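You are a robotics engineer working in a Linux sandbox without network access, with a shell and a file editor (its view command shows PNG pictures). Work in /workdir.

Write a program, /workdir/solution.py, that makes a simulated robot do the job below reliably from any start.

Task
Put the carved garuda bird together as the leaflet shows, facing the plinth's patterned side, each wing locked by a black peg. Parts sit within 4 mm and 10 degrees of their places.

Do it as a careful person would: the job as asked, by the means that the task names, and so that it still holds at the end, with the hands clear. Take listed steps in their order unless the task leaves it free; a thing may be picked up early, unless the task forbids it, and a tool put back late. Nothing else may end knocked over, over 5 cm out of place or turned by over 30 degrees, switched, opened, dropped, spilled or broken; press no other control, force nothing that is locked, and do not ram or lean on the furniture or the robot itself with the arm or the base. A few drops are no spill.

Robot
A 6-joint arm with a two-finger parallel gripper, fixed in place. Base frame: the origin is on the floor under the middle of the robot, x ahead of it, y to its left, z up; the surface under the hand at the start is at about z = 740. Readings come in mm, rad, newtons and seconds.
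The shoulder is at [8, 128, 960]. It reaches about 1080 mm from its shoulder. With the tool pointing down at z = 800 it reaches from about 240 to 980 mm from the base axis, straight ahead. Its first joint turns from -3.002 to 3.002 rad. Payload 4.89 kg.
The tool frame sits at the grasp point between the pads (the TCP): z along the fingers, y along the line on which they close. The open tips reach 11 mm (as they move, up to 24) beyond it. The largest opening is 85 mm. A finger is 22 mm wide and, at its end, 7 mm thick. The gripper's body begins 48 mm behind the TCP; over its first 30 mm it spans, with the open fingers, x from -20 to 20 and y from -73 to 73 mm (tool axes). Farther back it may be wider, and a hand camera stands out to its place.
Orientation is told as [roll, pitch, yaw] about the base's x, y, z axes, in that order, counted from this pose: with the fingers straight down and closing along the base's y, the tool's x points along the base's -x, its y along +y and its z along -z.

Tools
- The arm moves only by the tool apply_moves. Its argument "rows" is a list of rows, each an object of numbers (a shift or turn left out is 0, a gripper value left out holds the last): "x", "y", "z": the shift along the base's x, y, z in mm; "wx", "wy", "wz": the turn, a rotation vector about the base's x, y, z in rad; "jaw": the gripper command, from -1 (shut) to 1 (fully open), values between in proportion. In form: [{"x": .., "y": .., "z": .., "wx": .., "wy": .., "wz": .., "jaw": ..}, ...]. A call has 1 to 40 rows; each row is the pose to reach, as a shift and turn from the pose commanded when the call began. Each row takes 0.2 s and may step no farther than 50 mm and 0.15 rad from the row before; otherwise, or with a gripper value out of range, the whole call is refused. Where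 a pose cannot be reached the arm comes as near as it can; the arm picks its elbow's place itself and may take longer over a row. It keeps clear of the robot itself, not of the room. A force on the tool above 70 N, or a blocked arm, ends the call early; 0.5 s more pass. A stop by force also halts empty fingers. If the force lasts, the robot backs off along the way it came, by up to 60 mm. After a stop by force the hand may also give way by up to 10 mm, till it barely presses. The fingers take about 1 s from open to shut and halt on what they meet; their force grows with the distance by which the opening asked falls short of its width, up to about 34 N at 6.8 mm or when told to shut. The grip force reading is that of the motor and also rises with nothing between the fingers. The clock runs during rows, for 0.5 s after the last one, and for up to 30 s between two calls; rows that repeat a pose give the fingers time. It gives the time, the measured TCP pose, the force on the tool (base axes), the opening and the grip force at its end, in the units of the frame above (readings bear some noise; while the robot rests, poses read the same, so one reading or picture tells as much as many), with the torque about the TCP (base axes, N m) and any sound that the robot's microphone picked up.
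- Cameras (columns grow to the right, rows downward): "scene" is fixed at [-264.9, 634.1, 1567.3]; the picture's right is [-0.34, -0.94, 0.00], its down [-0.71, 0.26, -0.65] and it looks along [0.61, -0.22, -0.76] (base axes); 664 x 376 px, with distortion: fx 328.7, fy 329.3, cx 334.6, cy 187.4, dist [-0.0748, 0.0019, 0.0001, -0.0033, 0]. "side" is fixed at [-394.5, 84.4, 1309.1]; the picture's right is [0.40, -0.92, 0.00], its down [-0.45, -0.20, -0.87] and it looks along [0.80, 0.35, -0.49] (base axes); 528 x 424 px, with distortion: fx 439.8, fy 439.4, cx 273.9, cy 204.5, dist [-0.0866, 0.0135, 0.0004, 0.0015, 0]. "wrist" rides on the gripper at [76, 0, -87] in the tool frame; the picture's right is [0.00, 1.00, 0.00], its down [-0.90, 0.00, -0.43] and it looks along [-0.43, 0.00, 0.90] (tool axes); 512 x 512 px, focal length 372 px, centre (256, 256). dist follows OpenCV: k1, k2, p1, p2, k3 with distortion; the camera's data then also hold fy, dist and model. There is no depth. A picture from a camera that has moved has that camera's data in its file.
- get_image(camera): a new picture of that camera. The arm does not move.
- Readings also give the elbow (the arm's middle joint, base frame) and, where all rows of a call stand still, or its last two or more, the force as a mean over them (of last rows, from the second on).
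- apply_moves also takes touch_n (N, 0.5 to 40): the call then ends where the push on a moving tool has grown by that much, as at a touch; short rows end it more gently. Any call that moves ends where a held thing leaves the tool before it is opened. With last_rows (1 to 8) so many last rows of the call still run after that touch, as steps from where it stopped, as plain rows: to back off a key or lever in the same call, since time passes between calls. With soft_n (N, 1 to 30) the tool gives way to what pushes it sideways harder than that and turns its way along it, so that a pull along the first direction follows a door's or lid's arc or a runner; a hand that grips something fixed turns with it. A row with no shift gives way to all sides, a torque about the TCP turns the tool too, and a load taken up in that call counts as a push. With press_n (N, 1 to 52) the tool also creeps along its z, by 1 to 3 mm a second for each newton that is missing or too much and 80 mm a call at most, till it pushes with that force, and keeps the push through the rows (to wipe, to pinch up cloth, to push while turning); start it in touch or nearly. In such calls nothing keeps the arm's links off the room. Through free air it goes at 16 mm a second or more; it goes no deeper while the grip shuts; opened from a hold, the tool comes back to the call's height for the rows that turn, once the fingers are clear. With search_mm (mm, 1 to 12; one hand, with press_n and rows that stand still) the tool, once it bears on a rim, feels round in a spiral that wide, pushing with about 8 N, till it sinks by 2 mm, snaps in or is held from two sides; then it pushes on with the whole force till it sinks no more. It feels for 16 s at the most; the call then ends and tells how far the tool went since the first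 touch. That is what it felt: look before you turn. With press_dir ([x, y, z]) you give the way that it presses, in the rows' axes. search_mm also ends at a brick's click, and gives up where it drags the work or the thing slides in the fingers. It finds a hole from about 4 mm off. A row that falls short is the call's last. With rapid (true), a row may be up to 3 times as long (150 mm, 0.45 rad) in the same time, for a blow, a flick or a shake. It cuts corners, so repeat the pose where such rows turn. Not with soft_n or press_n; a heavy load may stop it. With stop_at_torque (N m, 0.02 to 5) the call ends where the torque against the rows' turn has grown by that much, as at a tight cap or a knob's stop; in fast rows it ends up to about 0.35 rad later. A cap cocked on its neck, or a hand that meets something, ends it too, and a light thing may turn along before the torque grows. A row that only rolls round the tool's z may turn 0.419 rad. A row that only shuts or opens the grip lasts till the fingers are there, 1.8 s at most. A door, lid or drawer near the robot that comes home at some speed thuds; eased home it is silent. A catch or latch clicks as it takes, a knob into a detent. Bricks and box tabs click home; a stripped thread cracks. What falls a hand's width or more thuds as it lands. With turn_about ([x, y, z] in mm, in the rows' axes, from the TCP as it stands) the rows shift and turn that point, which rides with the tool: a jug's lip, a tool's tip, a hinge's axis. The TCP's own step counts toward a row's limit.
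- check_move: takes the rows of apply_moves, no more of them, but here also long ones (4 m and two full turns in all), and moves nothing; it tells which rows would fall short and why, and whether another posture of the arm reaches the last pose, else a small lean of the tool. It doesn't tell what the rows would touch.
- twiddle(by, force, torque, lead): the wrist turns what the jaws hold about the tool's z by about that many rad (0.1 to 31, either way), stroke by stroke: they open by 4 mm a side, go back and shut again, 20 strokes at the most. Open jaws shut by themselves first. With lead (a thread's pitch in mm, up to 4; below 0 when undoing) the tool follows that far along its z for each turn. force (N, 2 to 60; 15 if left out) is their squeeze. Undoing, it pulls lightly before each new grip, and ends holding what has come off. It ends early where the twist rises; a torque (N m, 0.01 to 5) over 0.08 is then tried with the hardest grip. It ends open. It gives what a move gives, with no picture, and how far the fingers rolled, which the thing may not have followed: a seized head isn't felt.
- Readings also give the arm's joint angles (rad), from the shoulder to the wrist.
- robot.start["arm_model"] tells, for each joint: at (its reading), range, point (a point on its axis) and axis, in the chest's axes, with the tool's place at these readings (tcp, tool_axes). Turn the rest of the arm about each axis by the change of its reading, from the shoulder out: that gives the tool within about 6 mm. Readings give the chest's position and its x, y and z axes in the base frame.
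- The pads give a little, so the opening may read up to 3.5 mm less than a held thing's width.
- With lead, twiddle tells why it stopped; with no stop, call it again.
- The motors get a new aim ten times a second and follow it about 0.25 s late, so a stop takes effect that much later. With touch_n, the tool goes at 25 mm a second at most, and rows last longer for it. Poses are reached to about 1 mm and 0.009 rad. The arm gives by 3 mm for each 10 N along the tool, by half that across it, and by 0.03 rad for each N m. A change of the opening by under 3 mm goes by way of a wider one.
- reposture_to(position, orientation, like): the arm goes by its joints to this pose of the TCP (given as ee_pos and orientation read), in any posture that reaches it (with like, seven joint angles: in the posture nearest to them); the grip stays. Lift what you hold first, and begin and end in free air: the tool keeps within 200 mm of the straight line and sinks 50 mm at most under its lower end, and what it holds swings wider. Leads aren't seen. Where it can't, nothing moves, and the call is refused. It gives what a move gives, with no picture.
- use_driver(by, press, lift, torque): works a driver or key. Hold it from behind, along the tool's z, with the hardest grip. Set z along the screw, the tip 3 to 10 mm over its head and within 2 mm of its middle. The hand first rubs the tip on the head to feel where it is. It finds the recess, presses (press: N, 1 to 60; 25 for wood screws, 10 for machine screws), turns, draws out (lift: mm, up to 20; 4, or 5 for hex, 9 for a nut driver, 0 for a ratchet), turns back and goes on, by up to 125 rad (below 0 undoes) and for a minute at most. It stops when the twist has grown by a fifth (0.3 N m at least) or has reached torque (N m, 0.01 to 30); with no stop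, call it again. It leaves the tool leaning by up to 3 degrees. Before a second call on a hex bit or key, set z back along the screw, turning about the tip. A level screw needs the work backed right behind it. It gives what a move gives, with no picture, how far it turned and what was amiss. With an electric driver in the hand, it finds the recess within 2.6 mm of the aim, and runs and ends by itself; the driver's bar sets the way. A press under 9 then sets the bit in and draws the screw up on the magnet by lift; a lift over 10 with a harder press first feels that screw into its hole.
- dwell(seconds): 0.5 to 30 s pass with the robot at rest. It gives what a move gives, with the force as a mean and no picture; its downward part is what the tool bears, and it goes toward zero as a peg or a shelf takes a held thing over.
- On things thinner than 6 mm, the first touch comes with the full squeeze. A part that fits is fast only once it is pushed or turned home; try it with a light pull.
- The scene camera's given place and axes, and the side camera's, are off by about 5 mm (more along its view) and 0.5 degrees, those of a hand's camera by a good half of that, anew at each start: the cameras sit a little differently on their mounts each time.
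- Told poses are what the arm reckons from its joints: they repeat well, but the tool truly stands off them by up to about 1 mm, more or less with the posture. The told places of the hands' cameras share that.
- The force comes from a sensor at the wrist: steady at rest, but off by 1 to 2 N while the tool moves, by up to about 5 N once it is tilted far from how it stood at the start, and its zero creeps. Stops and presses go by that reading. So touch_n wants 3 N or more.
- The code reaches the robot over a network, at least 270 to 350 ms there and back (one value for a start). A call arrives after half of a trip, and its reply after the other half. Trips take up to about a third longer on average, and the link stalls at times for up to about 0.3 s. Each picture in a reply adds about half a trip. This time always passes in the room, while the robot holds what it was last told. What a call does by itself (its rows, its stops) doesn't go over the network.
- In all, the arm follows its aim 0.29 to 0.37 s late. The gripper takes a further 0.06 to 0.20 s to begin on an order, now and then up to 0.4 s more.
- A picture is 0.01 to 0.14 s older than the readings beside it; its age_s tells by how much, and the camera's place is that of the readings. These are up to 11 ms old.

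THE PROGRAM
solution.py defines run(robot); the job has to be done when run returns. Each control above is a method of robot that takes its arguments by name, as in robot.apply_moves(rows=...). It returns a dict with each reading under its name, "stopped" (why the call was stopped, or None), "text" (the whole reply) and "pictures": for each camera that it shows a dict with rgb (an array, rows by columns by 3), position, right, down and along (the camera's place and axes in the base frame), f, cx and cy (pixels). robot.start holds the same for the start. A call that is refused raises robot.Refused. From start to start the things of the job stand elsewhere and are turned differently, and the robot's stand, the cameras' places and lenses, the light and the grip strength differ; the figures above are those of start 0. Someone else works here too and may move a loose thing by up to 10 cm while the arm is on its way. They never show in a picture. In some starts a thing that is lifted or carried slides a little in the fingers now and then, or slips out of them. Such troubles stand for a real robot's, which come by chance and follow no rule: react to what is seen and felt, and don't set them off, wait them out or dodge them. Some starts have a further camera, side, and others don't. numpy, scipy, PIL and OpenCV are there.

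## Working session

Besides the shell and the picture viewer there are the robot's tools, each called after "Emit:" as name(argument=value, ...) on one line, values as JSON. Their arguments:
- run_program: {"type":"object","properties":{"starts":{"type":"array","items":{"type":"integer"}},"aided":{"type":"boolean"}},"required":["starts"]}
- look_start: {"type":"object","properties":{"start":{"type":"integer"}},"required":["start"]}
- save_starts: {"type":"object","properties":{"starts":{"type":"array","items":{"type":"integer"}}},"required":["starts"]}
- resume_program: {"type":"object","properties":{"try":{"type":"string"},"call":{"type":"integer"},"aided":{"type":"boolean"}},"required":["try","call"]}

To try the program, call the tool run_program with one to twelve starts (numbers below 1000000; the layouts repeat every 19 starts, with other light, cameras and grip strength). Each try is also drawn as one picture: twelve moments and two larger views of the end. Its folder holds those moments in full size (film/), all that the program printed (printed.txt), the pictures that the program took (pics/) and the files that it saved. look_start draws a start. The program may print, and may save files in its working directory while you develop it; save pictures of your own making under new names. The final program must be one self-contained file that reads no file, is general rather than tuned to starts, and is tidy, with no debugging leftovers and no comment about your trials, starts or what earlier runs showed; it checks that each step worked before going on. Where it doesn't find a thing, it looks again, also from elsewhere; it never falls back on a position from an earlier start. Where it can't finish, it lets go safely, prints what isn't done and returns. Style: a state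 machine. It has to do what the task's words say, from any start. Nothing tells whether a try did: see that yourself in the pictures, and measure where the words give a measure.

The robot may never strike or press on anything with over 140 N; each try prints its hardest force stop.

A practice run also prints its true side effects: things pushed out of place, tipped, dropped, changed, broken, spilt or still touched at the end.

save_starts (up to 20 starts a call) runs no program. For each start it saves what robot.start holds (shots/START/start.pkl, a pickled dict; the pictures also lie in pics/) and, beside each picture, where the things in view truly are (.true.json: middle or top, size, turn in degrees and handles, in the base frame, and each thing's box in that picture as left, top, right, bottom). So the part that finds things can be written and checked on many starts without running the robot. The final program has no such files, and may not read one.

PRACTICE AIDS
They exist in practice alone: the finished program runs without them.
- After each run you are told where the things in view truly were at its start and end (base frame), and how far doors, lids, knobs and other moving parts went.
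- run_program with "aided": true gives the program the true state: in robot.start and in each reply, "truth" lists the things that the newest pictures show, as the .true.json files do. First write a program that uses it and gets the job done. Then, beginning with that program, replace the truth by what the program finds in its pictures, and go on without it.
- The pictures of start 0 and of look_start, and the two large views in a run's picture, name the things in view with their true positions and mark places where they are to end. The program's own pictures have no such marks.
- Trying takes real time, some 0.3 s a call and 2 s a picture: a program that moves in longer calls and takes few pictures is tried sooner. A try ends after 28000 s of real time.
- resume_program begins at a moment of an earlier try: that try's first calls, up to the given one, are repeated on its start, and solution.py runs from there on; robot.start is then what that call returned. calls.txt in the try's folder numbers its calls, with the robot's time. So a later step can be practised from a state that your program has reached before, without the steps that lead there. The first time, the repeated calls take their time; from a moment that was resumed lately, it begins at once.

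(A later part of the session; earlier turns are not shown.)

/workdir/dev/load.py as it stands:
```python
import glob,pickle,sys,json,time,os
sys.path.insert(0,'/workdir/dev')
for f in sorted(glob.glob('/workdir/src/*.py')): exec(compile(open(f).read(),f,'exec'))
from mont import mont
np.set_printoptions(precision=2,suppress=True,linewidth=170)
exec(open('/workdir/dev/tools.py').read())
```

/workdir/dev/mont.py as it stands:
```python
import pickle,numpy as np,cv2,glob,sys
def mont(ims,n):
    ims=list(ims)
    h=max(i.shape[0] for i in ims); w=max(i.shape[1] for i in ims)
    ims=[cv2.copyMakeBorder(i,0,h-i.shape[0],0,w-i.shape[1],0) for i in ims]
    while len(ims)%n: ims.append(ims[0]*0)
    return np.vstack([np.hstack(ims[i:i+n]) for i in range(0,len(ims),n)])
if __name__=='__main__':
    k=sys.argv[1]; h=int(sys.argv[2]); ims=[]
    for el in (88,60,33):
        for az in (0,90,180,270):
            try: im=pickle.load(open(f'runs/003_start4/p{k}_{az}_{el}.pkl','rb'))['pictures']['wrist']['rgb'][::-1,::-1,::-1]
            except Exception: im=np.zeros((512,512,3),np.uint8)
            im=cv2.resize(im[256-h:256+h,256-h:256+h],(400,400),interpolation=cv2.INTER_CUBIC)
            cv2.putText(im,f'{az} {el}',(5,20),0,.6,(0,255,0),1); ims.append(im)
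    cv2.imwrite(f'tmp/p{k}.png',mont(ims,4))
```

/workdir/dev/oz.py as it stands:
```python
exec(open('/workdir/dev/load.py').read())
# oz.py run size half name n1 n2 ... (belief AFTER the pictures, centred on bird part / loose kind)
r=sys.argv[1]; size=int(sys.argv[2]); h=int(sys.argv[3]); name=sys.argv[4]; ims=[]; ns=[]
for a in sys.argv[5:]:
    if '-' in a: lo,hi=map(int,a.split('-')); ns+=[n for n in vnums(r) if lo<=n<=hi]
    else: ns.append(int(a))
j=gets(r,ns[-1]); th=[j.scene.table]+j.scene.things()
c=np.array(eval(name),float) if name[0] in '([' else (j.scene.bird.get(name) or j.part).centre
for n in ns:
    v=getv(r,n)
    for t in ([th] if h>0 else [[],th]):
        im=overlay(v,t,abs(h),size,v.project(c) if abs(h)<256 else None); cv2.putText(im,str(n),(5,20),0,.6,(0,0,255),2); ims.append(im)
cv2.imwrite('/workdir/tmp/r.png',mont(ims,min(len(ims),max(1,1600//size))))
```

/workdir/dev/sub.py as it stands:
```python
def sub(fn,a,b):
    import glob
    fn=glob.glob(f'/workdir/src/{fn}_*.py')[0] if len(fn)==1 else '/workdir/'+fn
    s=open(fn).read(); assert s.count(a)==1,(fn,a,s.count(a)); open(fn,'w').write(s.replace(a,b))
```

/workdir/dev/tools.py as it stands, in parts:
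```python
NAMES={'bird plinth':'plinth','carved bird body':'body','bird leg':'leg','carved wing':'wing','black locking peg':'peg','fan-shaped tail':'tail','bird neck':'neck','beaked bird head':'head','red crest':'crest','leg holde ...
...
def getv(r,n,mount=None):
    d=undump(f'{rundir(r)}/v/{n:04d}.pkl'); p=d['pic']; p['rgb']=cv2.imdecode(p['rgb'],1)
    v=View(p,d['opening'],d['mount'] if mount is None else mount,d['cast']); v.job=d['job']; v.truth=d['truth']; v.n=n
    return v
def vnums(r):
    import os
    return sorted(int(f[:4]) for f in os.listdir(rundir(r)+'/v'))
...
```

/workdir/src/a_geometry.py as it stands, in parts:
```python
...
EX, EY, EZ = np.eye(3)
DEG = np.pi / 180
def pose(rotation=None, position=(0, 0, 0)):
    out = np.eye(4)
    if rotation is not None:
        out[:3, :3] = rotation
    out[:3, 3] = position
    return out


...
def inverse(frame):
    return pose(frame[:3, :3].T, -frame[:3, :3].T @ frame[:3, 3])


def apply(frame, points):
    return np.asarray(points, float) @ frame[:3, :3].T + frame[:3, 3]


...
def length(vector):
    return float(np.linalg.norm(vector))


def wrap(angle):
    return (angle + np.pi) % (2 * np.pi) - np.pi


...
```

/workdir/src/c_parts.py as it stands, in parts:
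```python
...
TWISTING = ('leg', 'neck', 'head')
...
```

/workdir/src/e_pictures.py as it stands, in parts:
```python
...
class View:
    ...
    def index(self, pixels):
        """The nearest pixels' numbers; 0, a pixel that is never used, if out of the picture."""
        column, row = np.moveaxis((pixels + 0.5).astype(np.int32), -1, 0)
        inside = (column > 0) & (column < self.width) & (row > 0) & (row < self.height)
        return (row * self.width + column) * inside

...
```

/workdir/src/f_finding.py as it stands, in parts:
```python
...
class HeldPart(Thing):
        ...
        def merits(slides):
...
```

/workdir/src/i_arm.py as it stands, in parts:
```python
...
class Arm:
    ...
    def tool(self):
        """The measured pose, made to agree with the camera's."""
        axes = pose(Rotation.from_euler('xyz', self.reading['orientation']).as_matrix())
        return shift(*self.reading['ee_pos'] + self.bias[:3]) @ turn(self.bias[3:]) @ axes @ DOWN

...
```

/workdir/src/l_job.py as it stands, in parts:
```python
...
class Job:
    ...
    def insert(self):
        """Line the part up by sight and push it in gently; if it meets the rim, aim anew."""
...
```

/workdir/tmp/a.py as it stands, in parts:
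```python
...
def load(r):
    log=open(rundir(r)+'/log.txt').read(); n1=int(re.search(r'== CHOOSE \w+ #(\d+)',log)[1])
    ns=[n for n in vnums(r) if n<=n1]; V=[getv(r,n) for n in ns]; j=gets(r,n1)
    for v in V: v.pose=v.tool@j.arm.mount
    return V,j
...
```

```bash
cd /workdir && W=190 dev/lg 023_start2 410 475 "SEATED|^[A-Z_]+:|sight|held|lean|Error|move|like|best.*pick|^ +neck" | head -70
```

```text
 #411 move 8 [32.1 25.3 7.9] j1.0 tNone -> [494.6, 496.1, 964.7] F[0.1, 0.6, 0.9] w85.2 
 SEATED neck like 0.87 gap 0.14 beside 0.04 ang 1.5 neck [463.2 528.5 889. ] yaw 7.1 tilt 0.3 | err [-0.8 -0.5 0. ] tyaw -83 ttilt 0
 #414 move 8 [ 87.8 -180.6 -145.3] j1.0 tNone -> [583.0, 315.3, 818.5] F[0.1, 1.3, 1.4] w85.2 
 #417 move 15 [-11. 26.5 7.1] j1.0 tNone -> [572.2, 342.4, 826.2] F[0.5, -0.3, 0.3] w85.2 
 #420 move 18 [-19.8 -26.6 -6.9] j1.0 tNone -> [552.1, 316.0, 819.6] F[-0.1, 1.9, 2.3] w85.2 
 like 0.85 [locate] head [568.1 341.6 756. ] yaw 68.1 tilt 0.0 | err [ 0.1 -0.4 -0. ] tyaw 68 ttilt 0
 like 0.85 [locate] head [568.1 341.6 756. ] yaw 68.1 tilt 0.0 | err [ 0.1 -0.4 -0. ] tyaw 68 ttilt 0
 head w34 open 58/50 lift 25 cost 0.0 short 0 tcp [ 0. 0. 25.35] z [ 0. 0. -1.] y [1. 0. 0.] lean 0/0
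 #423 move 15 [ 6.5 30.1 -9.1] j0.4 tNone -> [558.5, 345.9, 810.4] F[0.5, -0.2, 0.2] w58.4 
 best 0.85 [pick 1] head [568.6 341.4 756. ] yaw 68.1 tilt 0.0 | err [ 0.6 -0.6 -0. ] tyaw 68 ttilt 0
 #425 move 12 [ 0.7 -0.2 -45.1] j9.0 t6 -> [559.0, 345.3, 765.1] F[0.1, 0.1, 0.9] w58.4 
 #426 move 1 [0. 0. 0.] j-1.0 tNone -> [558.9, 345.4, 765.2] F[0.0, -0.2, 1.5] w33.5 
 #428 move 6 [ 0. 0. 25.] j9.0 tNone -> [559.0, 345.6, 790.1] F[0.2, 0.2, 0.2] w33.5 
 #430 move 17 [-96.2 184. 177. ] j9.0 tNone -> [463.2, 529.4, 966.9] F[0.7, -0.4, 0.5] w33.1 
 held 0.64 0.4s head [465.7 518.5 958.1] yaw 9.6 tilt 0.9 | err [ 0.7 -1.5 0.1] tyaw 9 ttilt 4
 sight 0.9s out 25.3 gap 36.9 tipoff [ 0.44 0.04 36.89] ang 3.7 inhand [-0.3 0.67 -0.5 ] [-0.01 0.6 -3. ]
 neck [463.9 528.3 888.9] yaw 5.3 tilt 0.7 | err [-0.1 -0.7 -0.1] tyaw -83 ttilt 0
 #432 move 5 [ -0.4 0.2 -19.5] j9.0 t10 -> [462.7, 529.3, 947.4] F[0.0, 0.3, 0.9] w33.1 
 held 0.62 0.4s head [464.1 518.1 938.8] yaw 6.0 tilt 0.2 | err [ 0.1 -1.9 -0.2] tyaw 6 ttilt 4
 sight 0.9s out 5.8 gap 17.4 tipoff [ 0.45 -0.18 17.42] ang 0.3 inhand [-0.2 0.75 -0.6 ] [-0.01 0.6 -3. ]
 neck [463.1 528.2 889. ] yaw 5.3 tilt 0.7 | err [-0.9 -0.8 -0. ] tyaw -83 ttilt 0
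 #434 move 10 [ -0.4 -0.2 -19.5] j9.0 t5 -> [463.0, 529.4, 940.9] F[0.2, 0.3, 0.7] w33.1 row 6: TOUCH
 held 0.59 0.4s head [464.5 518.2 932.9] yaw 6.0 tilt 0.1 | err [-0.5 -1.8 -0.1] tyaw 6 ttilt 4
 sight 1.0s out -0.6 gap 11.0 tipoff [ 0.09 -0.73 11. ] ang 0.2 inhand [-0.2 0.75 -0.6 ] [-0.01 0.6 -3. ]
 neck [463.4 528.7 889. ] yaw 5.5 tilt 0.2 | err [-0.6 -0.3 -0. ] tyaw -83 ttilt 0
 #436 move 2 [-0.8 -0.1 6.7] j9.0 t10 -> [461.5, 529.9, 948.1] F[0.1, -0.3, 0.3] w33.1 
 held 0.64 0.4s head [463.4 518.7 939.5] yaw 6.0 tilt 0.7 | err [ 0.4 -1.3 0.5] tyaw 6 ttilt 4
 sight 0.9s out 6.6 gap 18.2 tipoff [-0.3 0.52 18.24] ang 0.5 inhand [-0.2 0.75 -0.6 ] [-0.01 0.6 -3. ]
 neck [463.1 528.4 888.9] yaw 5.4 tilt 0.9 | err [-0.9 -0.6 -0.1] tyaw -83 ttilt 0
 #438 move 10 [ 0.1 -0. -20. ] j9.0 t5 -> [461.9, 529.8, 941.9] F[-0.1, 0.3, 1.9] w33.1 row 6: TOUCH
 held 0.61 0.4s head [463.8 518.8 933.1] yaw 6.0 tilt 0.1 | err [-0.2 -1.2 0.1] tyaw 6 ttilt 4
 sight 1.0s out 0.5 gap 12.1 tipoff [-0.45 -0.29 12.06] ang 0.1 inhand [-0.1 0.75 -0.7 ] [-0.01 0.6 -3. ]
 neck [463.3 528.8 889. ] yaw 5.4 tilt 0.6 | err [-0.7 -0.2 -0. ] tyaw -83 ttilt 0
 #440 move 2 [ 0. -0.2 5.6] j9.0 t10 -> [461.1, 529.8, 946.9] F[0.2, 0.2, 0.2] w33.1 
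 held 0.61 0.5s head [463. 518.6 938.5] yaw 6.5 tilt 0.6 | err [ 0. -1.4 -0.5] tyaw 6 ttilt 4
 sight 1.1s out 5.5 gap 17.1 tipoff [-0.82 0.2 17.09] ang 0.6 inhand [-0.1 0.75 -0.7 ] [-0.01 0.6 -3. ]
 neck [463.2 528.6 889. ] yaw 5.3 tilt 0.7 | err [-0.8 -0.4 -0. ] tyaw -83 ttilt 0
 #442 move 10 [ 0.9 -1.2 -19.4] j9.0 t5 -> [462.9, 528.4, 941.3] F[0.0, 0.2, 0.6] w33.1 row 5: TOUCH
 held 0.55 0.4s head [464.5 517.3 932.8] yaw 6.0 tilt 0.1 | err [ 0.5 -1.7 -0.2] tyaw 6 ttilt 4
 sight 0.9s out -0.1 gap 11.5 tipoff [ 0.82 -2.03 11.48] ang 0.3 inhand [-0.1 0.75 -0.7 ] [-0.01 0.6 -3. ]
 neck [463. 528.9 888.9] yaw 5.2 tilt 1.1 | err [-0. -0.1 -0.1] tyaw -84 ttilt 0
 #444 move 2 [-0.6 0. 6.1] j9.0 t10 -> [461.6, 528.0, 948.1] F[0.4, 0.5, 0.3] w33.1 
 held 0.60 0.4s head [463.6 516.7 939.5] yaw 6.0 tilt 0.7 | err [ 0.6 -1.3 0.5] tyaw 6 ttilt 4
 sight 0.9s out 6.8 gap 18.4 tipoff [-0.39 -1.21 18.4 ] ang 0.6 inhand [ 0. 0.75 -0.8 ] [-0.01 0.6 -3. ]
 neck [463.2 528.4 888.9] yaw 5.1 tilt 0.9 | err [ 0.2 -0.6 -0.1] tyaw -84 ttilt 0
 #446 move 10 [ -0.1 2.8 -20.1] j9.0 t5 -> [462.1, 530.4, 941.6] F[-0.1, 0.0, 1.6] w33.1 row 5: TOUCH
 held 0.61 0.4s head [463.9 519.2 933.2] yaw 6.0 tilt 0.1 | err [-0.1 -1.8 0.2] tyaw 6 ttilt 4
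 sight 1.0s out 0.1 gap 11.7 tipoff [-1.16 1.07 11.74] ang 0.4 inhand [-0.1 0.75 -0.7 ] [-0.01 0.6 -3. ]
 neck [464.1 528.3 889. ] yaw 5.7 tilt 0.3 | err [ 0.1 -0.7 -0. ] tyaw -84 ttilt 0
 #448 move 2 [-0.3 0.4 5.7] j9.0 t10 -> [460.7, 531.1, 947.4] F[-0.1, 0.5, 0.3] w33.1 
 held 0.58 0.4s head [462.2 520. 938.4] yaw 6.0 tilt 0.5 | err [ 0.2 -1. -0.6] tyaw 6 ttilt 4
 sight 0.9s out 5.8 gap 17.4 tipoff [-0.91 1.11 17.39] ang 0.2 inhand [-0.2 0.75 -0.6 ] [-0.01 0.6 -3. ]
 neck [463.1 528.9 889. ] yaw 5.3 tilt 1.2 | err [-0.9 -0.1 -0. ] tyaw -84 ttilt 0
 #450 move 10 [ 0.7 -1.1 -19.2] j9.0 t5 -> [462.1, 530.3, 941.7] F[0.1, 0.1, 1.7] w33.1 row 5: TOUCH
 held 0.67 0.5s head [465. 519.2 933. ] yaw 13.0 tilt 0.6 | err [-0. -1.8 -0. ] tyaw 13 ttilt 4
 sight 1.2s out -0.0 gap 11.6 tipoff [-0.63 0.39 11.58] ang 6.8 inhand [-0.3 0.75 -0.5 ] [-0.01 0.6 -3. ]
 neck [463.7 528.6 889. ] yaw 5.8 tilt 0.2 | err [-0.3 -0.4 -0. ] tyaw -84 ttilt 0
 #452 move 2 [-0.5 -0.3 5.9] j9.0 t10 -> [461.1, 530.1, 947.3] F[0.2, 0.3, 0.2] w33.1 
 held 0.62 0.5s head [464.1 518.7 938.6] yaw 13.5 tilt 0.1 | err [ 0.1 -1.3 -0.4] tyaw 13 ttilt 4
 sight 1.1s out 5.5 gap 17.1 tipoff [-1.06 0.16 17.12] ang 7.3 inhand [-0.4 0.67 -0.4 ] [-0.01 0.6 -3. ]
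 neck [463.3 528.5 889. ] yaw 5.8 tilt 0.9 | err [-0.7 -0.5 -0. ] tyaw -84 ttilt 0
 #454 move 11 [ 1.1 0.2 -19.3] j9.0 t5 -> [462.9, 530.0, 941.7] F[0.0, 0.1, 1.5] w33.1 row 7: TOUCH
 held 0.55 0.5s head [463.3 518.5 933.1] yaw -0.6 tilt 1.3 | err [ 0.3 -1.5 0.1] tyaw -1 ttilt 4
 sight 1.0s out 0.0 gap 11.6 tipoff [ 0.25 -1.01 11.61] ang 6.9 inhand [-0.39 0.82 -0.51] [ 0.02 -0.6 -3. ]
 neck [463.2 528.9 889. ] yaw 5.1 tilt 0.3 | err [-0.8 -0.1 -0. ] tyaw -84 ttilt 0
 #456 move 2 [-0.5 0.1 6.1] j9.0 t10 -> [461.8, 529.6, 947.1] F[0.3, -0.1, 0.4] w33.1 
 held 0.58 0.4s head [462.3 518. 938.3] yaw -0.6 tilt 1.3 | err [ 0.3 -2. -0.7] tyaw -1 ttilt 4
 sight 1.0s out 5.4 gap 17.0 tipoff [-0.37 -1.19 16.99] ang 6.9 inhand [-0.39 0.82 -0.51] [ 0.02 -0.6 -3. ]
 neck [463. 528.8 888.9] yaw 5.2 tilt 0.8 | err [-1. -0.2 -0.1] tyaw -84 ttilt 0
 #458 move 10 [ 0.1 -2.4 -19.2] j9.0 t5 -> [462.2, 527.6, 941.8] F[0.2, 0.0, 1.5] w33.1 row 6: TOUCH
```

```bash
cd /workdir && W=190 dev/lg 023_start7 360 395 "SEATED|^[A-Z_]+:|sight|held|lean|Error|move|like|best.*pick|^ +neck" | head -50
```

```text
 #362 move 9 [37.4 16.5 8.3] j1.0 tNone -> [390.8, 465.8, 964.3] F[-1.7, 0.2, -1.4] w85.0 
 SEATED neck like 0.85 gap 0.67 beside 0.05 ang 1.2 neck [369.4 505.5 889.7] yaw -7.8 tilt 0.8 | err [0.4 0.5 0.7] tyaw -8 ttilt 0
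 #365 move 8 [ 81.9 -172.3 -145.2] j1.0 tNone -> [473.0, 293.2, 819.2] F[-1.6, 0.8, -0.8] w85.0 
 #368 move 15 [-3.8 28.5 6.7] j1.0 tNone -> [469.0, 321.8, 826.2] F[-0.3, -0.1, -0.2] w85.0 
 #371 move 21 [-30.7 -14.1 -6.8] j1.0 tNone -> [438.3, 308.3, 819.6] F[-1.1, 0.3, 0.6] w85.0 
 like 0.83 [locate] head [465.8 322.5 756. ] yaw 11.7 tilt 0.0 | err [ 0.8 -0.5 0. ] tyaw 12 ttilt 0
 like 0.83 [locate] head [465.8 322.5 756. ] yaw 11.7 tilt 0.0 | err [ 0.8 -0.5 0. ] tyaw 12 ttilt 0
 head w34 open 58/50 lift 25 cost 0.0 short 0 tcp [ 0. 0. 25.35] z [ 0. 0. -1.] y [-1. 0. 0.] lean 0/0
 #374 move 12 [24.5 24.2 -9.2] j0.4 tNone -> [462.5, 332.5, 809.6] F[-0.2, -0.2, 0.0] w58.1 
 best 0.86 [pick 1] head [465.9 322.5 756. ] yaw 11.7 tilt 0.0 | err [ 0.9 -0.5 0. ] tyaw 12 ttilt 0
 #376 move 12 [ 0.1 -0.1 -44.5] j9.0 t6 -> [463.2, 332.4, 765.7] F[0.0, -0.1, 0.5] w58.1 
 #377 move 1 [0. 0. 0.] j-1.0 tNone -> [463.2, 332.3, 766.0] F[-0.2, 0.2, 1.5] w33.5 
 #379 move 6 [ 0. 0. 25.] j9.0 tNone -> [463.2, 332.4, 790.6] F[0.0, -0.2, -0.8] w33.5 
 #381 move 13 [-94.1 172.9 178.3] j9.0 tNone -> [368.5, 505.6, 968.8] F[-0.1, -0.2, -0.1] w32.8 
 held 0.41 0.5s head [367.8 495.4 959.4] yaw -12.8 tilt 1.2 | err [-0.2 0.4 0.4] tyaw -4 ttilt 12
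 sight 1.0s out 26.6 gap 38.2 tipoff [ 0.82 -0.12 38.23] ang 3.8 inhand [-0. -1.05 -0.6 ] [-0.04 -1.02 4. ]
 neck [369.4 505.7 888.9] yaw -8.9 tilt 0.4 | err [ 0.4 0.7 -0.1] tyaw -8 ttilt 0
 #383 move 6 [ -1. 1. -20.6] j9.0 t10 -> [367.6, 505.9, 948.5] F[-0.1, -0.1, 0.2] w32.8 
 held 0.41 0.5s head [367.7 495.7 939.2] yaw -10.1 tilt 0.5 | err [-0.3 0.7 0.2] tyaw -1 ttilt 11
 sight 1.0s out 6.4 gap 18.0 tipoff [-0.08 0.23 17.98] ang 1.3 inhand [-0.18 -1.2 -0.6 ] [-0.07 -1.62 5. ]
 neck [369.5 505.5 888.9] yaw -9.2 tilt 0.1 | err [ 0.5 0.5 -0.1] tyaw -8 ttilt 0
 #385 move 10 [ 0.1 -0.3 -19.9] j9.0 t5 -> [368.2, 506.2, 943.3] F[0.1, -0.5, 1.0] w32.8 row 6: TOUCH
 held 0.40 0.5s head [368.5 495.9 933.8] yaw -7.9 tilt 0.2 | err [-0.5 -0.1 -0.2] tyaw 1 ttilt 12
 sight 1.0s out 1.0 gap 12.6 tipoff [ 0.28 0.51 12.56] ang 1.1 inhand [-0.3 -1.2 -0.4] [-0.06 -1.61 4. ]
 neck [369.6 505.4 888.9] yaw -8.9 tilt 0.1 | err [ 0.6 0.4 -0.1] tyaw -8 ttilt 0
 #387 move 2 [-0.5 -0.4 4.8] j9.0 t10 -> [367.7, 505.7, 947.6] F[0.5, -0.1, -0.5] w32.8 
 held 0.41 0.5s head [368.6 495.6 937.9] yaw -7.9 tilt 0.4 | err [-0.4 0.6 -0.1] tyaw 1 ttilt 12
 sight 1.0s out 5.2 gap 16.8 tipoff [-0.26 0.31 16.84] ang 1.1 inhand [-0.4 -1.2 -0.41] [-0.06 -1.81 4. ]
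 neck [369.9 505.3 888.9] yaw -9.1 tilt 0.1 | err [ 0.9 0.3 -0.1] tyaw -8 ttilt 0
 #389 move 10 [ 0.1 -0.2 -19. ] j9.0 t5 -> [368.3, 505.4, 943.1] F[0.2, -0.5, 0.8] w32.8 row 6: TOUCH
 held 0.39 0.4s head [368.8 495.3 933.6] yaw -8.9 tilt 0.3 | err [-0.2 0.3 -0.4] tyaw 0 ttilt 12
 sight 0.9s out 0.7 gap 12.3 tipoff [ 0.48 -0.14 12.26] ang 0.2 inhand [-0.4 -1.2 -0.31] [-0.06 -1.61 4. ]
 neck [369.8 505.5 888.9] yaw -8.8 tilt 0.1 | err [ 0.8 0.5 -0.1] tyaw -8 ttilt 0
 #391 move 2 [-0.3 0.2 5.3] j9.0 t10 -> [367.4, 505.1, 948.4] F[0.2, -0.6, -0.6] w32.8 
 held 0.41 0.5s head [367.9 494.9 938.4] yaw -8.9 tilt 0.2 | err [-0.1 0.9 -0.6] tyaw 0 ttilt 12
 sight 1.0s out 5.8 gap 17.4 tipoff [-0.65 -0.62 17.39] ang 0.2 inhand [-0.61 -1.27 -0.22] [-0.07 -2.01 4. ]
 neck [370. 505.5 888.9] yaw -8.6 tilt 0.1 | err [ 1. 0.5 -0.1] tyaw -8 ttilt 0
 #393 move 10 [ 0.5 1.7 -19.2] j9.0 t5 -> [368.0, 507.2, 943.3] F[-0.3, -0.5, 0.8] w32.8 row 5: TOUCH
 held 0.41 0.4s head [368.3 497.4 933.8] yaw -8.9 tilt 0.2 | err [-0.7 0.4 -0.2] tyaw 0 ttilt 12
 sight 1.0s out 0.7 gap 12.3 tipoff [ 0.13 1.53 12.33] ang 0.3 inhand [-0.61 -1.27 -0.22] [-0.07 -2.01 4. ]
 neck [369.5 505.6 888.9] yaw -9.2 tilt 0.1 | err [ 0.5 0.6 -0.1] tyaw -8 ttilt 0
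 #395 move 2 [ 0.2 -0.3 5.3] j9.0 t10 -> [368.0, 507.3, 948.6] F[0.4, -0.4, -0.3] w32.8 
```

```bash
cd /workdir && cat > dev/t19.py <<'P'
exec(open('/workdir/dev/load.py').read())
import re
# truth of the held part at grip and first sight
kind=sys.argv[1]
for d in sum((sorted(glob.glob(f'/workdir/runs/{a}*')) for a in sys.argv[2:]),[]):
    r=os.path.basename(d); log=open(d+'/log.txt').read(); ns=vnums(r)
    for m in re.finditer(rf'== CARRY {kind} #(\d+)',log):
        n=int(m[1])
        if n not in ns: continue
        i=ns.index(n); out=[]
        for k in ns[i-1:i+2]:
            v=getv(r,k); c=[t for t in v.truth or [] if NAMES.get(t['name'])==kind]
            if not c: continue
            t=min(c,key=lambda t:length(t['centre']-v.tool[:3,3]))
            out.append(f"#{k} w{v.hand.shape.solids[0].low[1]*2:.0f} {np.round(apply(inverse(v.tool),t['centre']),1)} yaw {wrap(t['yaw']*DEG-np.arctan2(v.tool[1,1],v.tool[0,1]))/DEG:.0f} tilt {t['tilt']}")
        print(r,' | '.join(out))
P
python3 dev/t19.py head 021 022 023; python3 dev/oz.py 023_start7 400 -70 "(465,325,765)" 375 378 >/dev/null; cp tmp/r.png tmp/r1.png;  python3 dev/oz.py 023_start7 400 -70 "(368,500,965)" 382 384; python3 -c "
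import cv2,numpy as np
cv2.imwrite('tmp/r.png',np.vstack([cv2.imread('tmp/r1.png'),cv2.imread('tmp/r.png')]))"; ls runs/023_start7/v | sed -n '/037/p;/038/p' | tr '\n' ' '
```

```text
021_start3 #523 w58 [10.  -0.6 54.2] yaw 180 tilt 0 | #526 w34 [ 9.6 -0.6  9.3] yaw 180 tilt 0 | #530 w34 [ 9.2 -0.4  9. ] yaw 180 tilt 0
021_start5 #386 w58 [ 8.8  0.  54.3] yaw 180 tilt 0 | #389 w33 [ 9.4 -0.5  9.6] yaw 180 tilt 0 | #393 w33 [10.3  0.4  8.9] yaw 180 tilt 0
021_start6 #557 w58 [-9.6  0.5 54.8] yaw -0 tilt 0 | #560 w33 [-9.3  0.7  9.3] yaw -1 tilt 0 | #564 w33 [-9.1 -0.6  9.3] yaw -1 tilt 0
023_start2 #424 w58 [-10.    0.4  54.5] yaw -0 tilt 0 | #427 w34 [-9.3  0.6  9.3] yaw 0 tilt 0 | #431 w33 [-9.3  0.4  9. ] yaw 3 tilt 4
023_start7 #375 w58 [ 9.8  0.8 53.5] yaw -179 tilt 0 | #378 w34 [ 9.5  0.9 10. ] yaw -180 tilt 0 | #382 w33 [10.7 -0.3  9.9] yaw -175 tilt 12
023_start7 #443 w58 [ 9.6  1.5 54.1] yaw -180 tilt 0 | #446 w34 [9.4 1.3 8.7] yaw -180 tilt 1 | #450 w34 [9.6 0.5 9.5] yaw 180 tilt 1
0038.pkl 0372.pkl 0375.pkl 0378.pkl 0382.pkl 0384.pkl 0386.pkl 0388.pkl 
```

View /workdir/tmp/r.png

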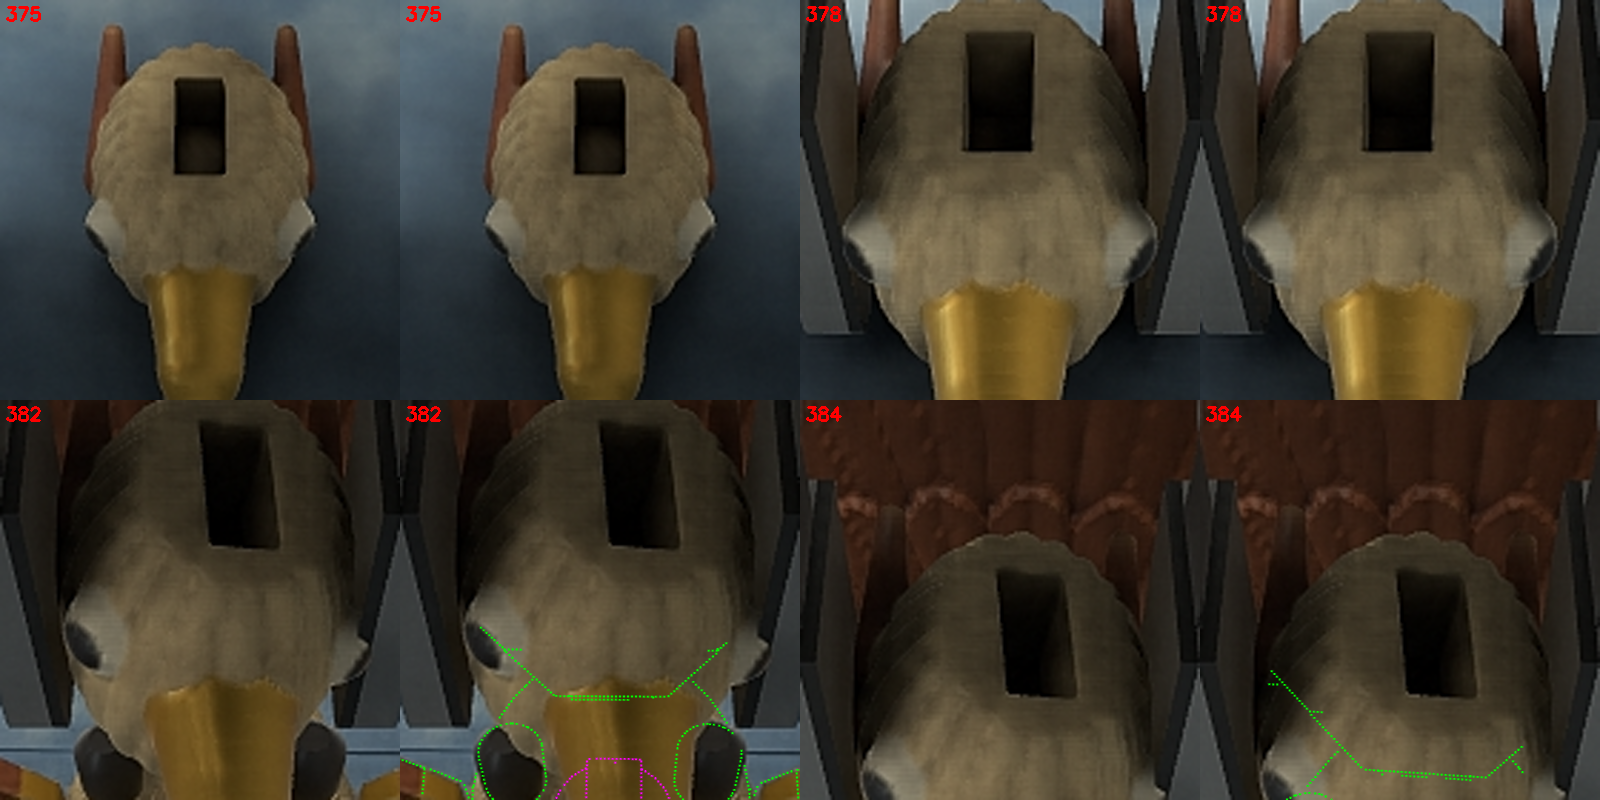

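```bash
cd /workdir && cat dev/mk16.py dev/t17.py
```

```text
exec(open('/workdir/dev/load.py').read())
import re
C=[]
for r in ['022_start4']+[a for a in sys.argv[1:] if os.path.isdir(rundir(a)+'/d')]:
  for f in sorted(glob.glob(rundir(r)+'/d/*.pkl')):
    S=pickle.load(open(f,'rb'))
    for s in S: C.append(dict(r=r,kind=s['kind'],n0=S[0]['n0'],n1=s['n1'],held0=S[0]['held'],point=s['point'],true=s['held'],tag=f"s{s['s']:.0f}a{s['a']:.0f}"))
for r in [f'021_start{k}' for k in range(2,8)]+[a for a in sys.argv[1:] if not os.path.isdir(rundir(a)+'/d')]:
    L=re.findall(r'== (\w+) (\w+) #(\d+)',open(rundir(r)+'/log.txt').read()); vn=vnums(r)
    for a,b,c in zip(L,L[1:],L[2:]):
        if (a[0],b[0])==('PICK','CARRY') and c[0] in('INSERT',):
            j=gets(r,int(b[2])); ns=[n for n in vn if n>int(c[2])][:2]
            for n in ns: C.append(dict(r=r,kind=b[1],n0=int(b[2]),n1=n,held0=j.arm.held.pose,point=j.plan.grasp.point,true=None,tag='real'))
pickle.dump(C,open('/workdir/tmp/c16.pkl','wb')); print(len(C))
exec(open('/workdir/dev/load.py').read())
cv2.setNumThreads(1)
C=pickle.load(open('/workdir/tmp/c16.pkl','rb')); R=collections.defaultdict(list); t0=time.time(); E1=[];E2=[]; M=collections.defaultdict(list); kinds=sys.argv[1:]
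for c in C:
    if kinds and c['kind'] not in kinds: continue
    v0,v1=getv(c['r'],c['n0']),getv(c['r'],c['n1']); kind=c['kind']; place=[p for p in PLACES.values() if p.kind==kind][0]
    sc=v0.job.scene; t0_=Thing(kind,v0.tool@c['held0']); part=min([t for t in sc.things() if t.kind==kind]+[None],key=lambda t:20 if t is None else length(t.centre-t0_.centre))
    H=HeldPart(t0_,c['point'],sc.backdrops([v0],part)[0]); m=H.track(sc.backdrops([v1],part)[0]); M[kind].append(m); held=H.pose
    h=np.r_[apply(held,c['point'])-H.pinch,turn_between(c['held0'],held)/DEG].round(1)
    t=Thing(kind,v1.tool@held); cc=apply(t.pose,TC[kind]); T=[x for x in v1.truth if NAMES.get(x['name'])==kind]; T=min(T,key=lambda x:length(cc-x['centre'])) if T else dict(centre=cc,tilt=-1,yaw=0)
    dy=(yaw_of(t.pose)/DEG-T['yaw']+45)%90-45 if kind!='peg' and T['tilt']<5 else 0
    if c['true'] is not None:
        e=apply(inverse(c['true'])@held,place.tip)-place.tip; e-=place.way*(e@place.way); E1.append((length(e),length(turn_between(c['true'],held))/DEG))
        if length(e)>1.5 or abs(dy)>4: R['syn'].append(f"{kind} {c['tag']}>{h} e{length(e):.1f} dyaw{dy:.0f}")
    else:
        E2.append((abs(tilt_of(t.pose)/DEG-T['tilt']),abs(cc[2]-T['centre'][2])))
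        if max(E2[-1])>1.7 or abs(dy)>4: R['real'].append(f"{kind} {c['r'][-1]}#{c['n1']} {h} T{T['tilt']} dz{cc[2]-T['centre'][2]:.0f} dyaw{dy:.0f}")
for k,v in R.items(): print(k,'\n   '.join(v))
print(np.mean(E1,0),np.mean(E2,0),{k:round(float(min(v)),2) for k,v in M.items()},time.time()-t0)
```

```bash
cd /workdir && python3 dev/mk16.py 023_start2 023_start7 && python3 dev/t17.py head leg neck; cat > tmp/e.py <<'P'
import sys; sys.path.insert(0,'/workdir/dev')
from sub import sub
sub('f',"""    # A slide: mm down, across and between the pads; degrees about their normal and its own axis.
    FINE_STEPS = np.array(list(itertools.product((0, -1, 1), repeat=5))) * (0.4, 0.4, 0.3, 0.8, 4)
""","""    # A slide: mm down, across and between the pads; degrees about their normal; twist; roll.
    FINE_STEP = np.array([0.4, 0.4, 0.3, 0.8, 3, 2])
""")
sub('f',"Rotation.from_rotvec(slides[:, 4:] * spin)","Rotation.from_rotvec(slides[:, 4:] @ spins)")
sub('f',"slides / (6, 6, 2, 10, 10), axis=1)","slides / (6, 6, 2, 10, 10, 10), axis=1)")
sub('f',"""        view = backdrop.view
        camera, grain = inverse(view.pose) @ view.tool, view.grain()
""","""        def best_among(slides):
            slides = np.unique(np.array(slides) * free, axis=0)
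            return slides[np.concatenate([merits(some) for some in np.array_split(slides, 1 + len(slides) // 200)]).argmax()]

        view = backdrop.view
        camera, grain = inverse(view.pose) @ view.tool, view.grain()
""")
sub('f',"""        across, spin = np.cross(EY, down), self.pose[:3, 2] * DEG * (self.kind in TWISTING)
""","""        across, spins = np.cross(EY, down), np.array([self.pose[:3, 2], np.cross(EY, self.pose[:3, 2])]) * DEG
        free = np.array([1, 1, 1, 1, self.kind in TWISTING, self.kind in ROLLING])
""")
sub('f',"""        slides = np.array([(far, aside, 0, angle, twist) for far in np.arange(-1.8, 13, 0.6)
                           for aside in np.arange(-4, 4.1, 0.8) if abs(aside) < 0.7 + swing * abs(far)
                           for angle in np.arange(-24, 24.1, 1.2)
                           for twist in ((0, -12, 12) if spin.any() else (0,))])
        best = slides[np.concatenate([merits(some) for some in np.array_split(slides, 30)]).argmax()]
        for size in (1, 1, 0.5, 0.5, 0.25, 0.25):
            slides = best + self.FINE_STEPS * size
            best = slides[merits(slides).argmax()]
""","""        flat = np.array([(far, aside, 0, angle, 0, 0) for far in np.arange(-1.8, 13, 0.6)
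                         for aside in np.arange(-4, 4.1, 0.8) if abs(aside) < 0.7 + swing * abs(far)
                         for angle in np.arange(-24, 24.1, 1.2)])
        skew = np.array([(0, 0, between, 0, twist, roll) for between in (-0.8, 0, 0.8)
                         for twist in range(-18, 19, 3) for roll in range(-18, 19, 3)])
        fine = np.array(list(itertools.product((0, -1, 1), repeat=6))) * self.FINE_STEP
        found = []
        for sweeps in ((flat, skew, flat), (skew, flat, skew)) if self.kind in TWISTING else ((flat,),):
            best = np.zeros(6)
            for steps in sweeps:
                best = best_among(best * ~steps.any(0) + steps)
            for size in (1, 1, 0.5, 0.5, 0.25, 0.25):
                best = best_among(best + fine * size)
            found.append(best)
        best = best_among(found)
""")
sub('c',"TWISTING = ('leg', 'neck', 'head')\n","TWISTING, ROLLING = ('leg', 'neck', 'head'), ('head',)\n")
P
python3 tmp/e.py; python3 dev/t17.py head leg neck
```

```text
182
syn neck s7a-2>[ 2.3  0.2  5.4 -0.9 -2.8 -1.8] e1.5 dyaw1
real head 2#431 [-0.3  0.7 -0.5 -0.   0.6 -3. ] T4 dz0 dyaw1
   head 2#433 [-0.   0.8 -0.8 -0.   0.8 -3. ] T4 dz-0 dyaw0
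   head 7#382 [-0.  -1.  -0.6 -0.  -1.   4. ] T12 dz0 dyaw0
   head 7#384 [ 0.3 -1.  -1.  -0.1 -1.2  7. ] T11 dz1 dyaw0
[0.57 0.58] [0.76 0.33] {'head': 0.38, 'leg': 0.79, 'neck': 0.67} 41.17774701118469
syn neck s7a-2>[ 2.3  0.1  5.4 -0.7 -2.8 -1.3] e1.5 dyaw1
[0.58 0.63] [0.24 0.32] {'head': 0.71, 'leg': 0.79, 'neck': 0.67} 46.90679383277893
```

```bash
cd /workdir && W=200 dev/lg 023_start2 126 134 "." ; W=170 dev/lg 023_start2 238 300 "^==|^[A-Z_]+:|held|lean|plans|locate|t3 "; grep -h "left the tool" runs/02*/log.txt | cut -c1-220
```

```text
 #126 move 12 [ 0.2 0.1 -44.9] j9.0 t6 -> [342.6, 406.3, 777.9] F[0.1, 0.1, 0.9] w80.3 
 #127 move 1 [0. 0. 0.] j-1.0 tNone -> [342.6, 406.3, 778.2] F[0.5, 0.1, 0.9] w56.0 
 #128 look eye [273. 376. 869.]
== CARRY body #128 clock 254.9 cpu 43 real 181
 #129 move 6 [ 0. 0. 25.] j9.0 tNone -> [342.4, 406.3, 804.2] F[-0.9, -0.1, 2.2] w53.2 
 #131 move 23 [118.7 142.4 92.4] j9.0 tNone -> [342.1, 406.2, 838.1] F[-0.8, -0.4, 1.4] w2.9 row 3: the held thing left the tool; the commanded pose is now the measured one stopped in row 3:the held t
CARRY: the body slipped out of the fingers
== RECOVER body #131 clock 260.1 cpu 43 real 185
== CARRY body #131 clock 260.1 cpu 43 real 185
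 #132 move 6 [ 0. 0. 25.] j9.0 tNone -> [342.1, 406.2, 862.1] F[0.0, 0.2, -0.1] w0.0 
CARRY: the body slipped out of the fingers
== RECOVER body #132 clock 262.2 cpu 43 real 186
 #133 move 6 [-0.2 -0.1 30. ] j9.0 t15 -> [341.6, 406.1, 892.2] F[-0.1, 0.2, -0.4] w0.0 
== CHOOSE body #133 clock 264.4 cpu 43 real 187
== SEARCH body #133 clock 264.4 cpu 43 real 187
== CHOOSE wing #239 clock 457.0 cpu 63 real 353
== LOCATE peg #239 clock 457.0 cpu 63 real 353
 like 0.83 [locate] peg [280.7 630.9 746. ] yaw 132.8 tilt 90.3 | err [-0.3 -0.1 0. ] tyaw -121 ttilt 90
 like 0.83 [locate] peg [280.7 630.8 746.1] yaw -78.4 tilt 90.1 | err [-0.3 -0.2 0.1] tyaw -121 ttilt 90
== APPROACH peg #248 clock 470.4 cpu 64 real 363
 plans 0 0.1s
 plans 12 0.8s
 None w47 open 71/63 lift 25 cost 8.5 short 0.0 tcp [ 7.45 18.34 23.5 ] z [-0.71 -0.71 0. ] y [ 0. 0. -1.] lean 3/68
 plans 1 0.1s
 left peg w12 open 36/28 lift 25 cost 1.3 short 9.0 tcp [-6.84 16.51 47.82] z [ 0.33 -0.8 -0.5 ] y [0.92 0.38 0. ] lean 24/60
== PICK peg #250 clock 477.5 cpu 65 real 369
== CARRY peg #254 clock 483.7 cpu 66 real 374
== SET_DOWN peg #257 clock 495.4 cpu 66 real 383
 held 0.94 0.3s peg [308.9 370.3 771.5] yaw -37.9 tilt 84.1 | err [-1.1 -0.7 -2.5] tyaw -47 ttilt 80
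 #260 move 17 [ 0. 0. -20.] j9.0 t3 -> [327.0, 365.1, 769.3] F[1.6, 1.3, -1.4] w47.2 row 9: TOUCH
== RELEASE peg #260 clock 500.6 cpu 66 real 387
== LOCATE peg #262 clock 505.5 cpu 66 real 389
 like 0.21 [locate] peg [314.2 372.7 753.2] yaw -25.6 tilt 92.3 | err [-9.8 3.7 7.2] tyaw 156 ttilt 89
 like 0.85 [locate] peg [323.7 367.9 746.4] yaw -113.8 tilt 89.9 | err [-0.3 -1.1 0.4] tyaw 156 ttilt 89
== APPROACH peg #271 clock 519.5 cpu 67 real 399
 plans 0 1.2s
 plans 18 1.3s
 None w47 open 71/63 lift 25 cost 12.0 short 0.0 tcp [-20.04 9.5 23.5 ] z [ 1. -0. 0.] y [0. 0. 1.] lean 1/68
 plans 1 0.1s
 left peg w12 open 36/28 lift 25 cost 2.2 short 12.0 tcp [-7.86 18.97 47.14] z [ 0.27 -0.65 -0.71] y [0.92 0.38 0. ] lean 39/45
== PICK peg #274 clock 533.6 cpu 70 real 409
== CARRY peg #278 clock 539.7 cpu 70 real 414
== SET_DOWN peg #281 clock 551.1 cpu 70 real 423
 held 0.97 0.3s peg [307.8 369.3 768.1] yaw 171.5 tilt 83.9 | err [-1.2 -0.7 -2.9] tyaw 44 ttilt 83
 #284 move 17 [ 0. 0. -20.] j9.0 t3 -> [328.8, 376.2, 771.9] F[1.5, -1.7, -3.5] w46.8 row 6: TOUCH
== RELEASE peg #284 clock 555.7 cpu 70 real 428
== LOCATE peg #286 clock 559.9 cpu 70 real 431
 like 0.15 [locate] peg [313.5 372.4 752.3] yaw 178.5 tilt 80.0 | err [-8.5 5.4 7.3] tyaw -167 ttilt 83
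 like 0.86 [locate] peg [321.6 365.9 745.6] yaw -26.4 tilt 83.1 | err [-0.4 -1.1 0.6] tyaw -167 ttilt 83
== APPROACH peg #295 clock 574.2 cpu 71 real 441
 plans 60 2.4s
 left peg w12 open 36/28 lift 25 cost 1.5 short 12.0 tcp [ 14.11 -14.7 43.49] z [-0.6 0.62 -0.5 ] y [-0.72 -0.69 0. ] lean 23/60
== PICK peg #297 clock 581.7 cpu 74 real 447
    #287 move 21 [-46.7 -97.9  -1.3] j9.0 tNone -> [-78.7, 638.8, 794.3] F[0.0, 0.1, 0.8] w0.0 stopped in row 1: the held thing left the tool; the commanded pose is now the measured one stopped in row 1:the held thing le
    #438 move 9 [  2.5   4.  -40. ] j9.0 tNone -> [-101.4, 656.8, 813.9] F[-0.3, 0.0, 0.5] w0.0 stopped in row 9: the held thing left the tool; the commanded pose is now the measured one stopped in row 9:the held thing l
<run_path>.Mishap: stopped in row 9: the held thing left the tool; the commanded pose is now the measured one
    #131 move 23 [118.7 142.4  92.4] j9.0 tNone -> [342.1, 406.2, 838.1] F[-0.8, -0.4, 1.4] w2.9 stopped in row 3: the held thing left the tool; the commanded pose is now the measured one stopped in row 3:the held thing 
```

```bash
cd /workdir && python3 dev/t18.py 023_start2 248 271 295; cat dev/t18.py
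```

```text
023_start2 peg [280.7 630.8 746.1] yaw -78.4 tilt 90.1 184 reach 113 clear 29 takes 12
exec(open('/workdir/dev/load.py').read())
# top view of the believed scene + plan statistics: t18.py run n [run n ...]
def topview(j,size=520,half=330,c=None):
    im=np.full((size,size,3),255,np.uint8); c=j.part.centre if c is None else c; z=size/2/half
    px=lambda p:np.round((p[:,:2]-c[:2])*(z,-z)+size/2).astype(np.int32)
    cv2.polylines(im,[cv2.convexHull(px(j.scene.table.vertices))],True,(255,0,0))
    for t in j.scene.things():
        for s in t.shape.solids: cv2.polylines(im,[cv2.convexHull(px(apply(t.pose,s.vertices)))],True,(0,0,255) if t is j.part else (0,0,0))
    return im
if __name__=='__main__':
  ims=[]
  for r,n in zip(sys.argv[1::2],sys.argv[2::2]):
    n=int(n); j=gets(r,n); sp=j.scene.space(j.part); G=grasps_of(j.part); T=[g for g in G if takes(j.part,g,sp)]
    print(r,show(j.part),len(G),'reach',sum(sp.reaches(j.part.pose@g.frame) for g in G),'clear',sum(sp.clearance(hand_at(j.part.pose@g.frame,g.width))>.6 for g in G),'takes',len(T))
    ims+=[topview(j),overlay(getv(r,max(k for k in vnums(r) if k<=n-2)),[j.scene.table]+j.scene.things(),256,520)]
  cv2.imwrite('/workdir/tmp/r.png',mont([cv2.resize(i,(400,400),interpolation=cv2.INTER_AREA) for i in ims],4))Traceback (most recent call last):
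  File "/workdir/dev/t18.py", line 13, in <module>
    n=int(n); j=gets(r,n); sp=j.scene.space(j.part); G=grasps_of(j.part); T=[g for g in G if takes(j.part,g,sp)]
                ~~~~^^^^^
  File "<string>", line 79, in gets
  File "<string>", line 69, in rundir
IndexError: list index out of range
```

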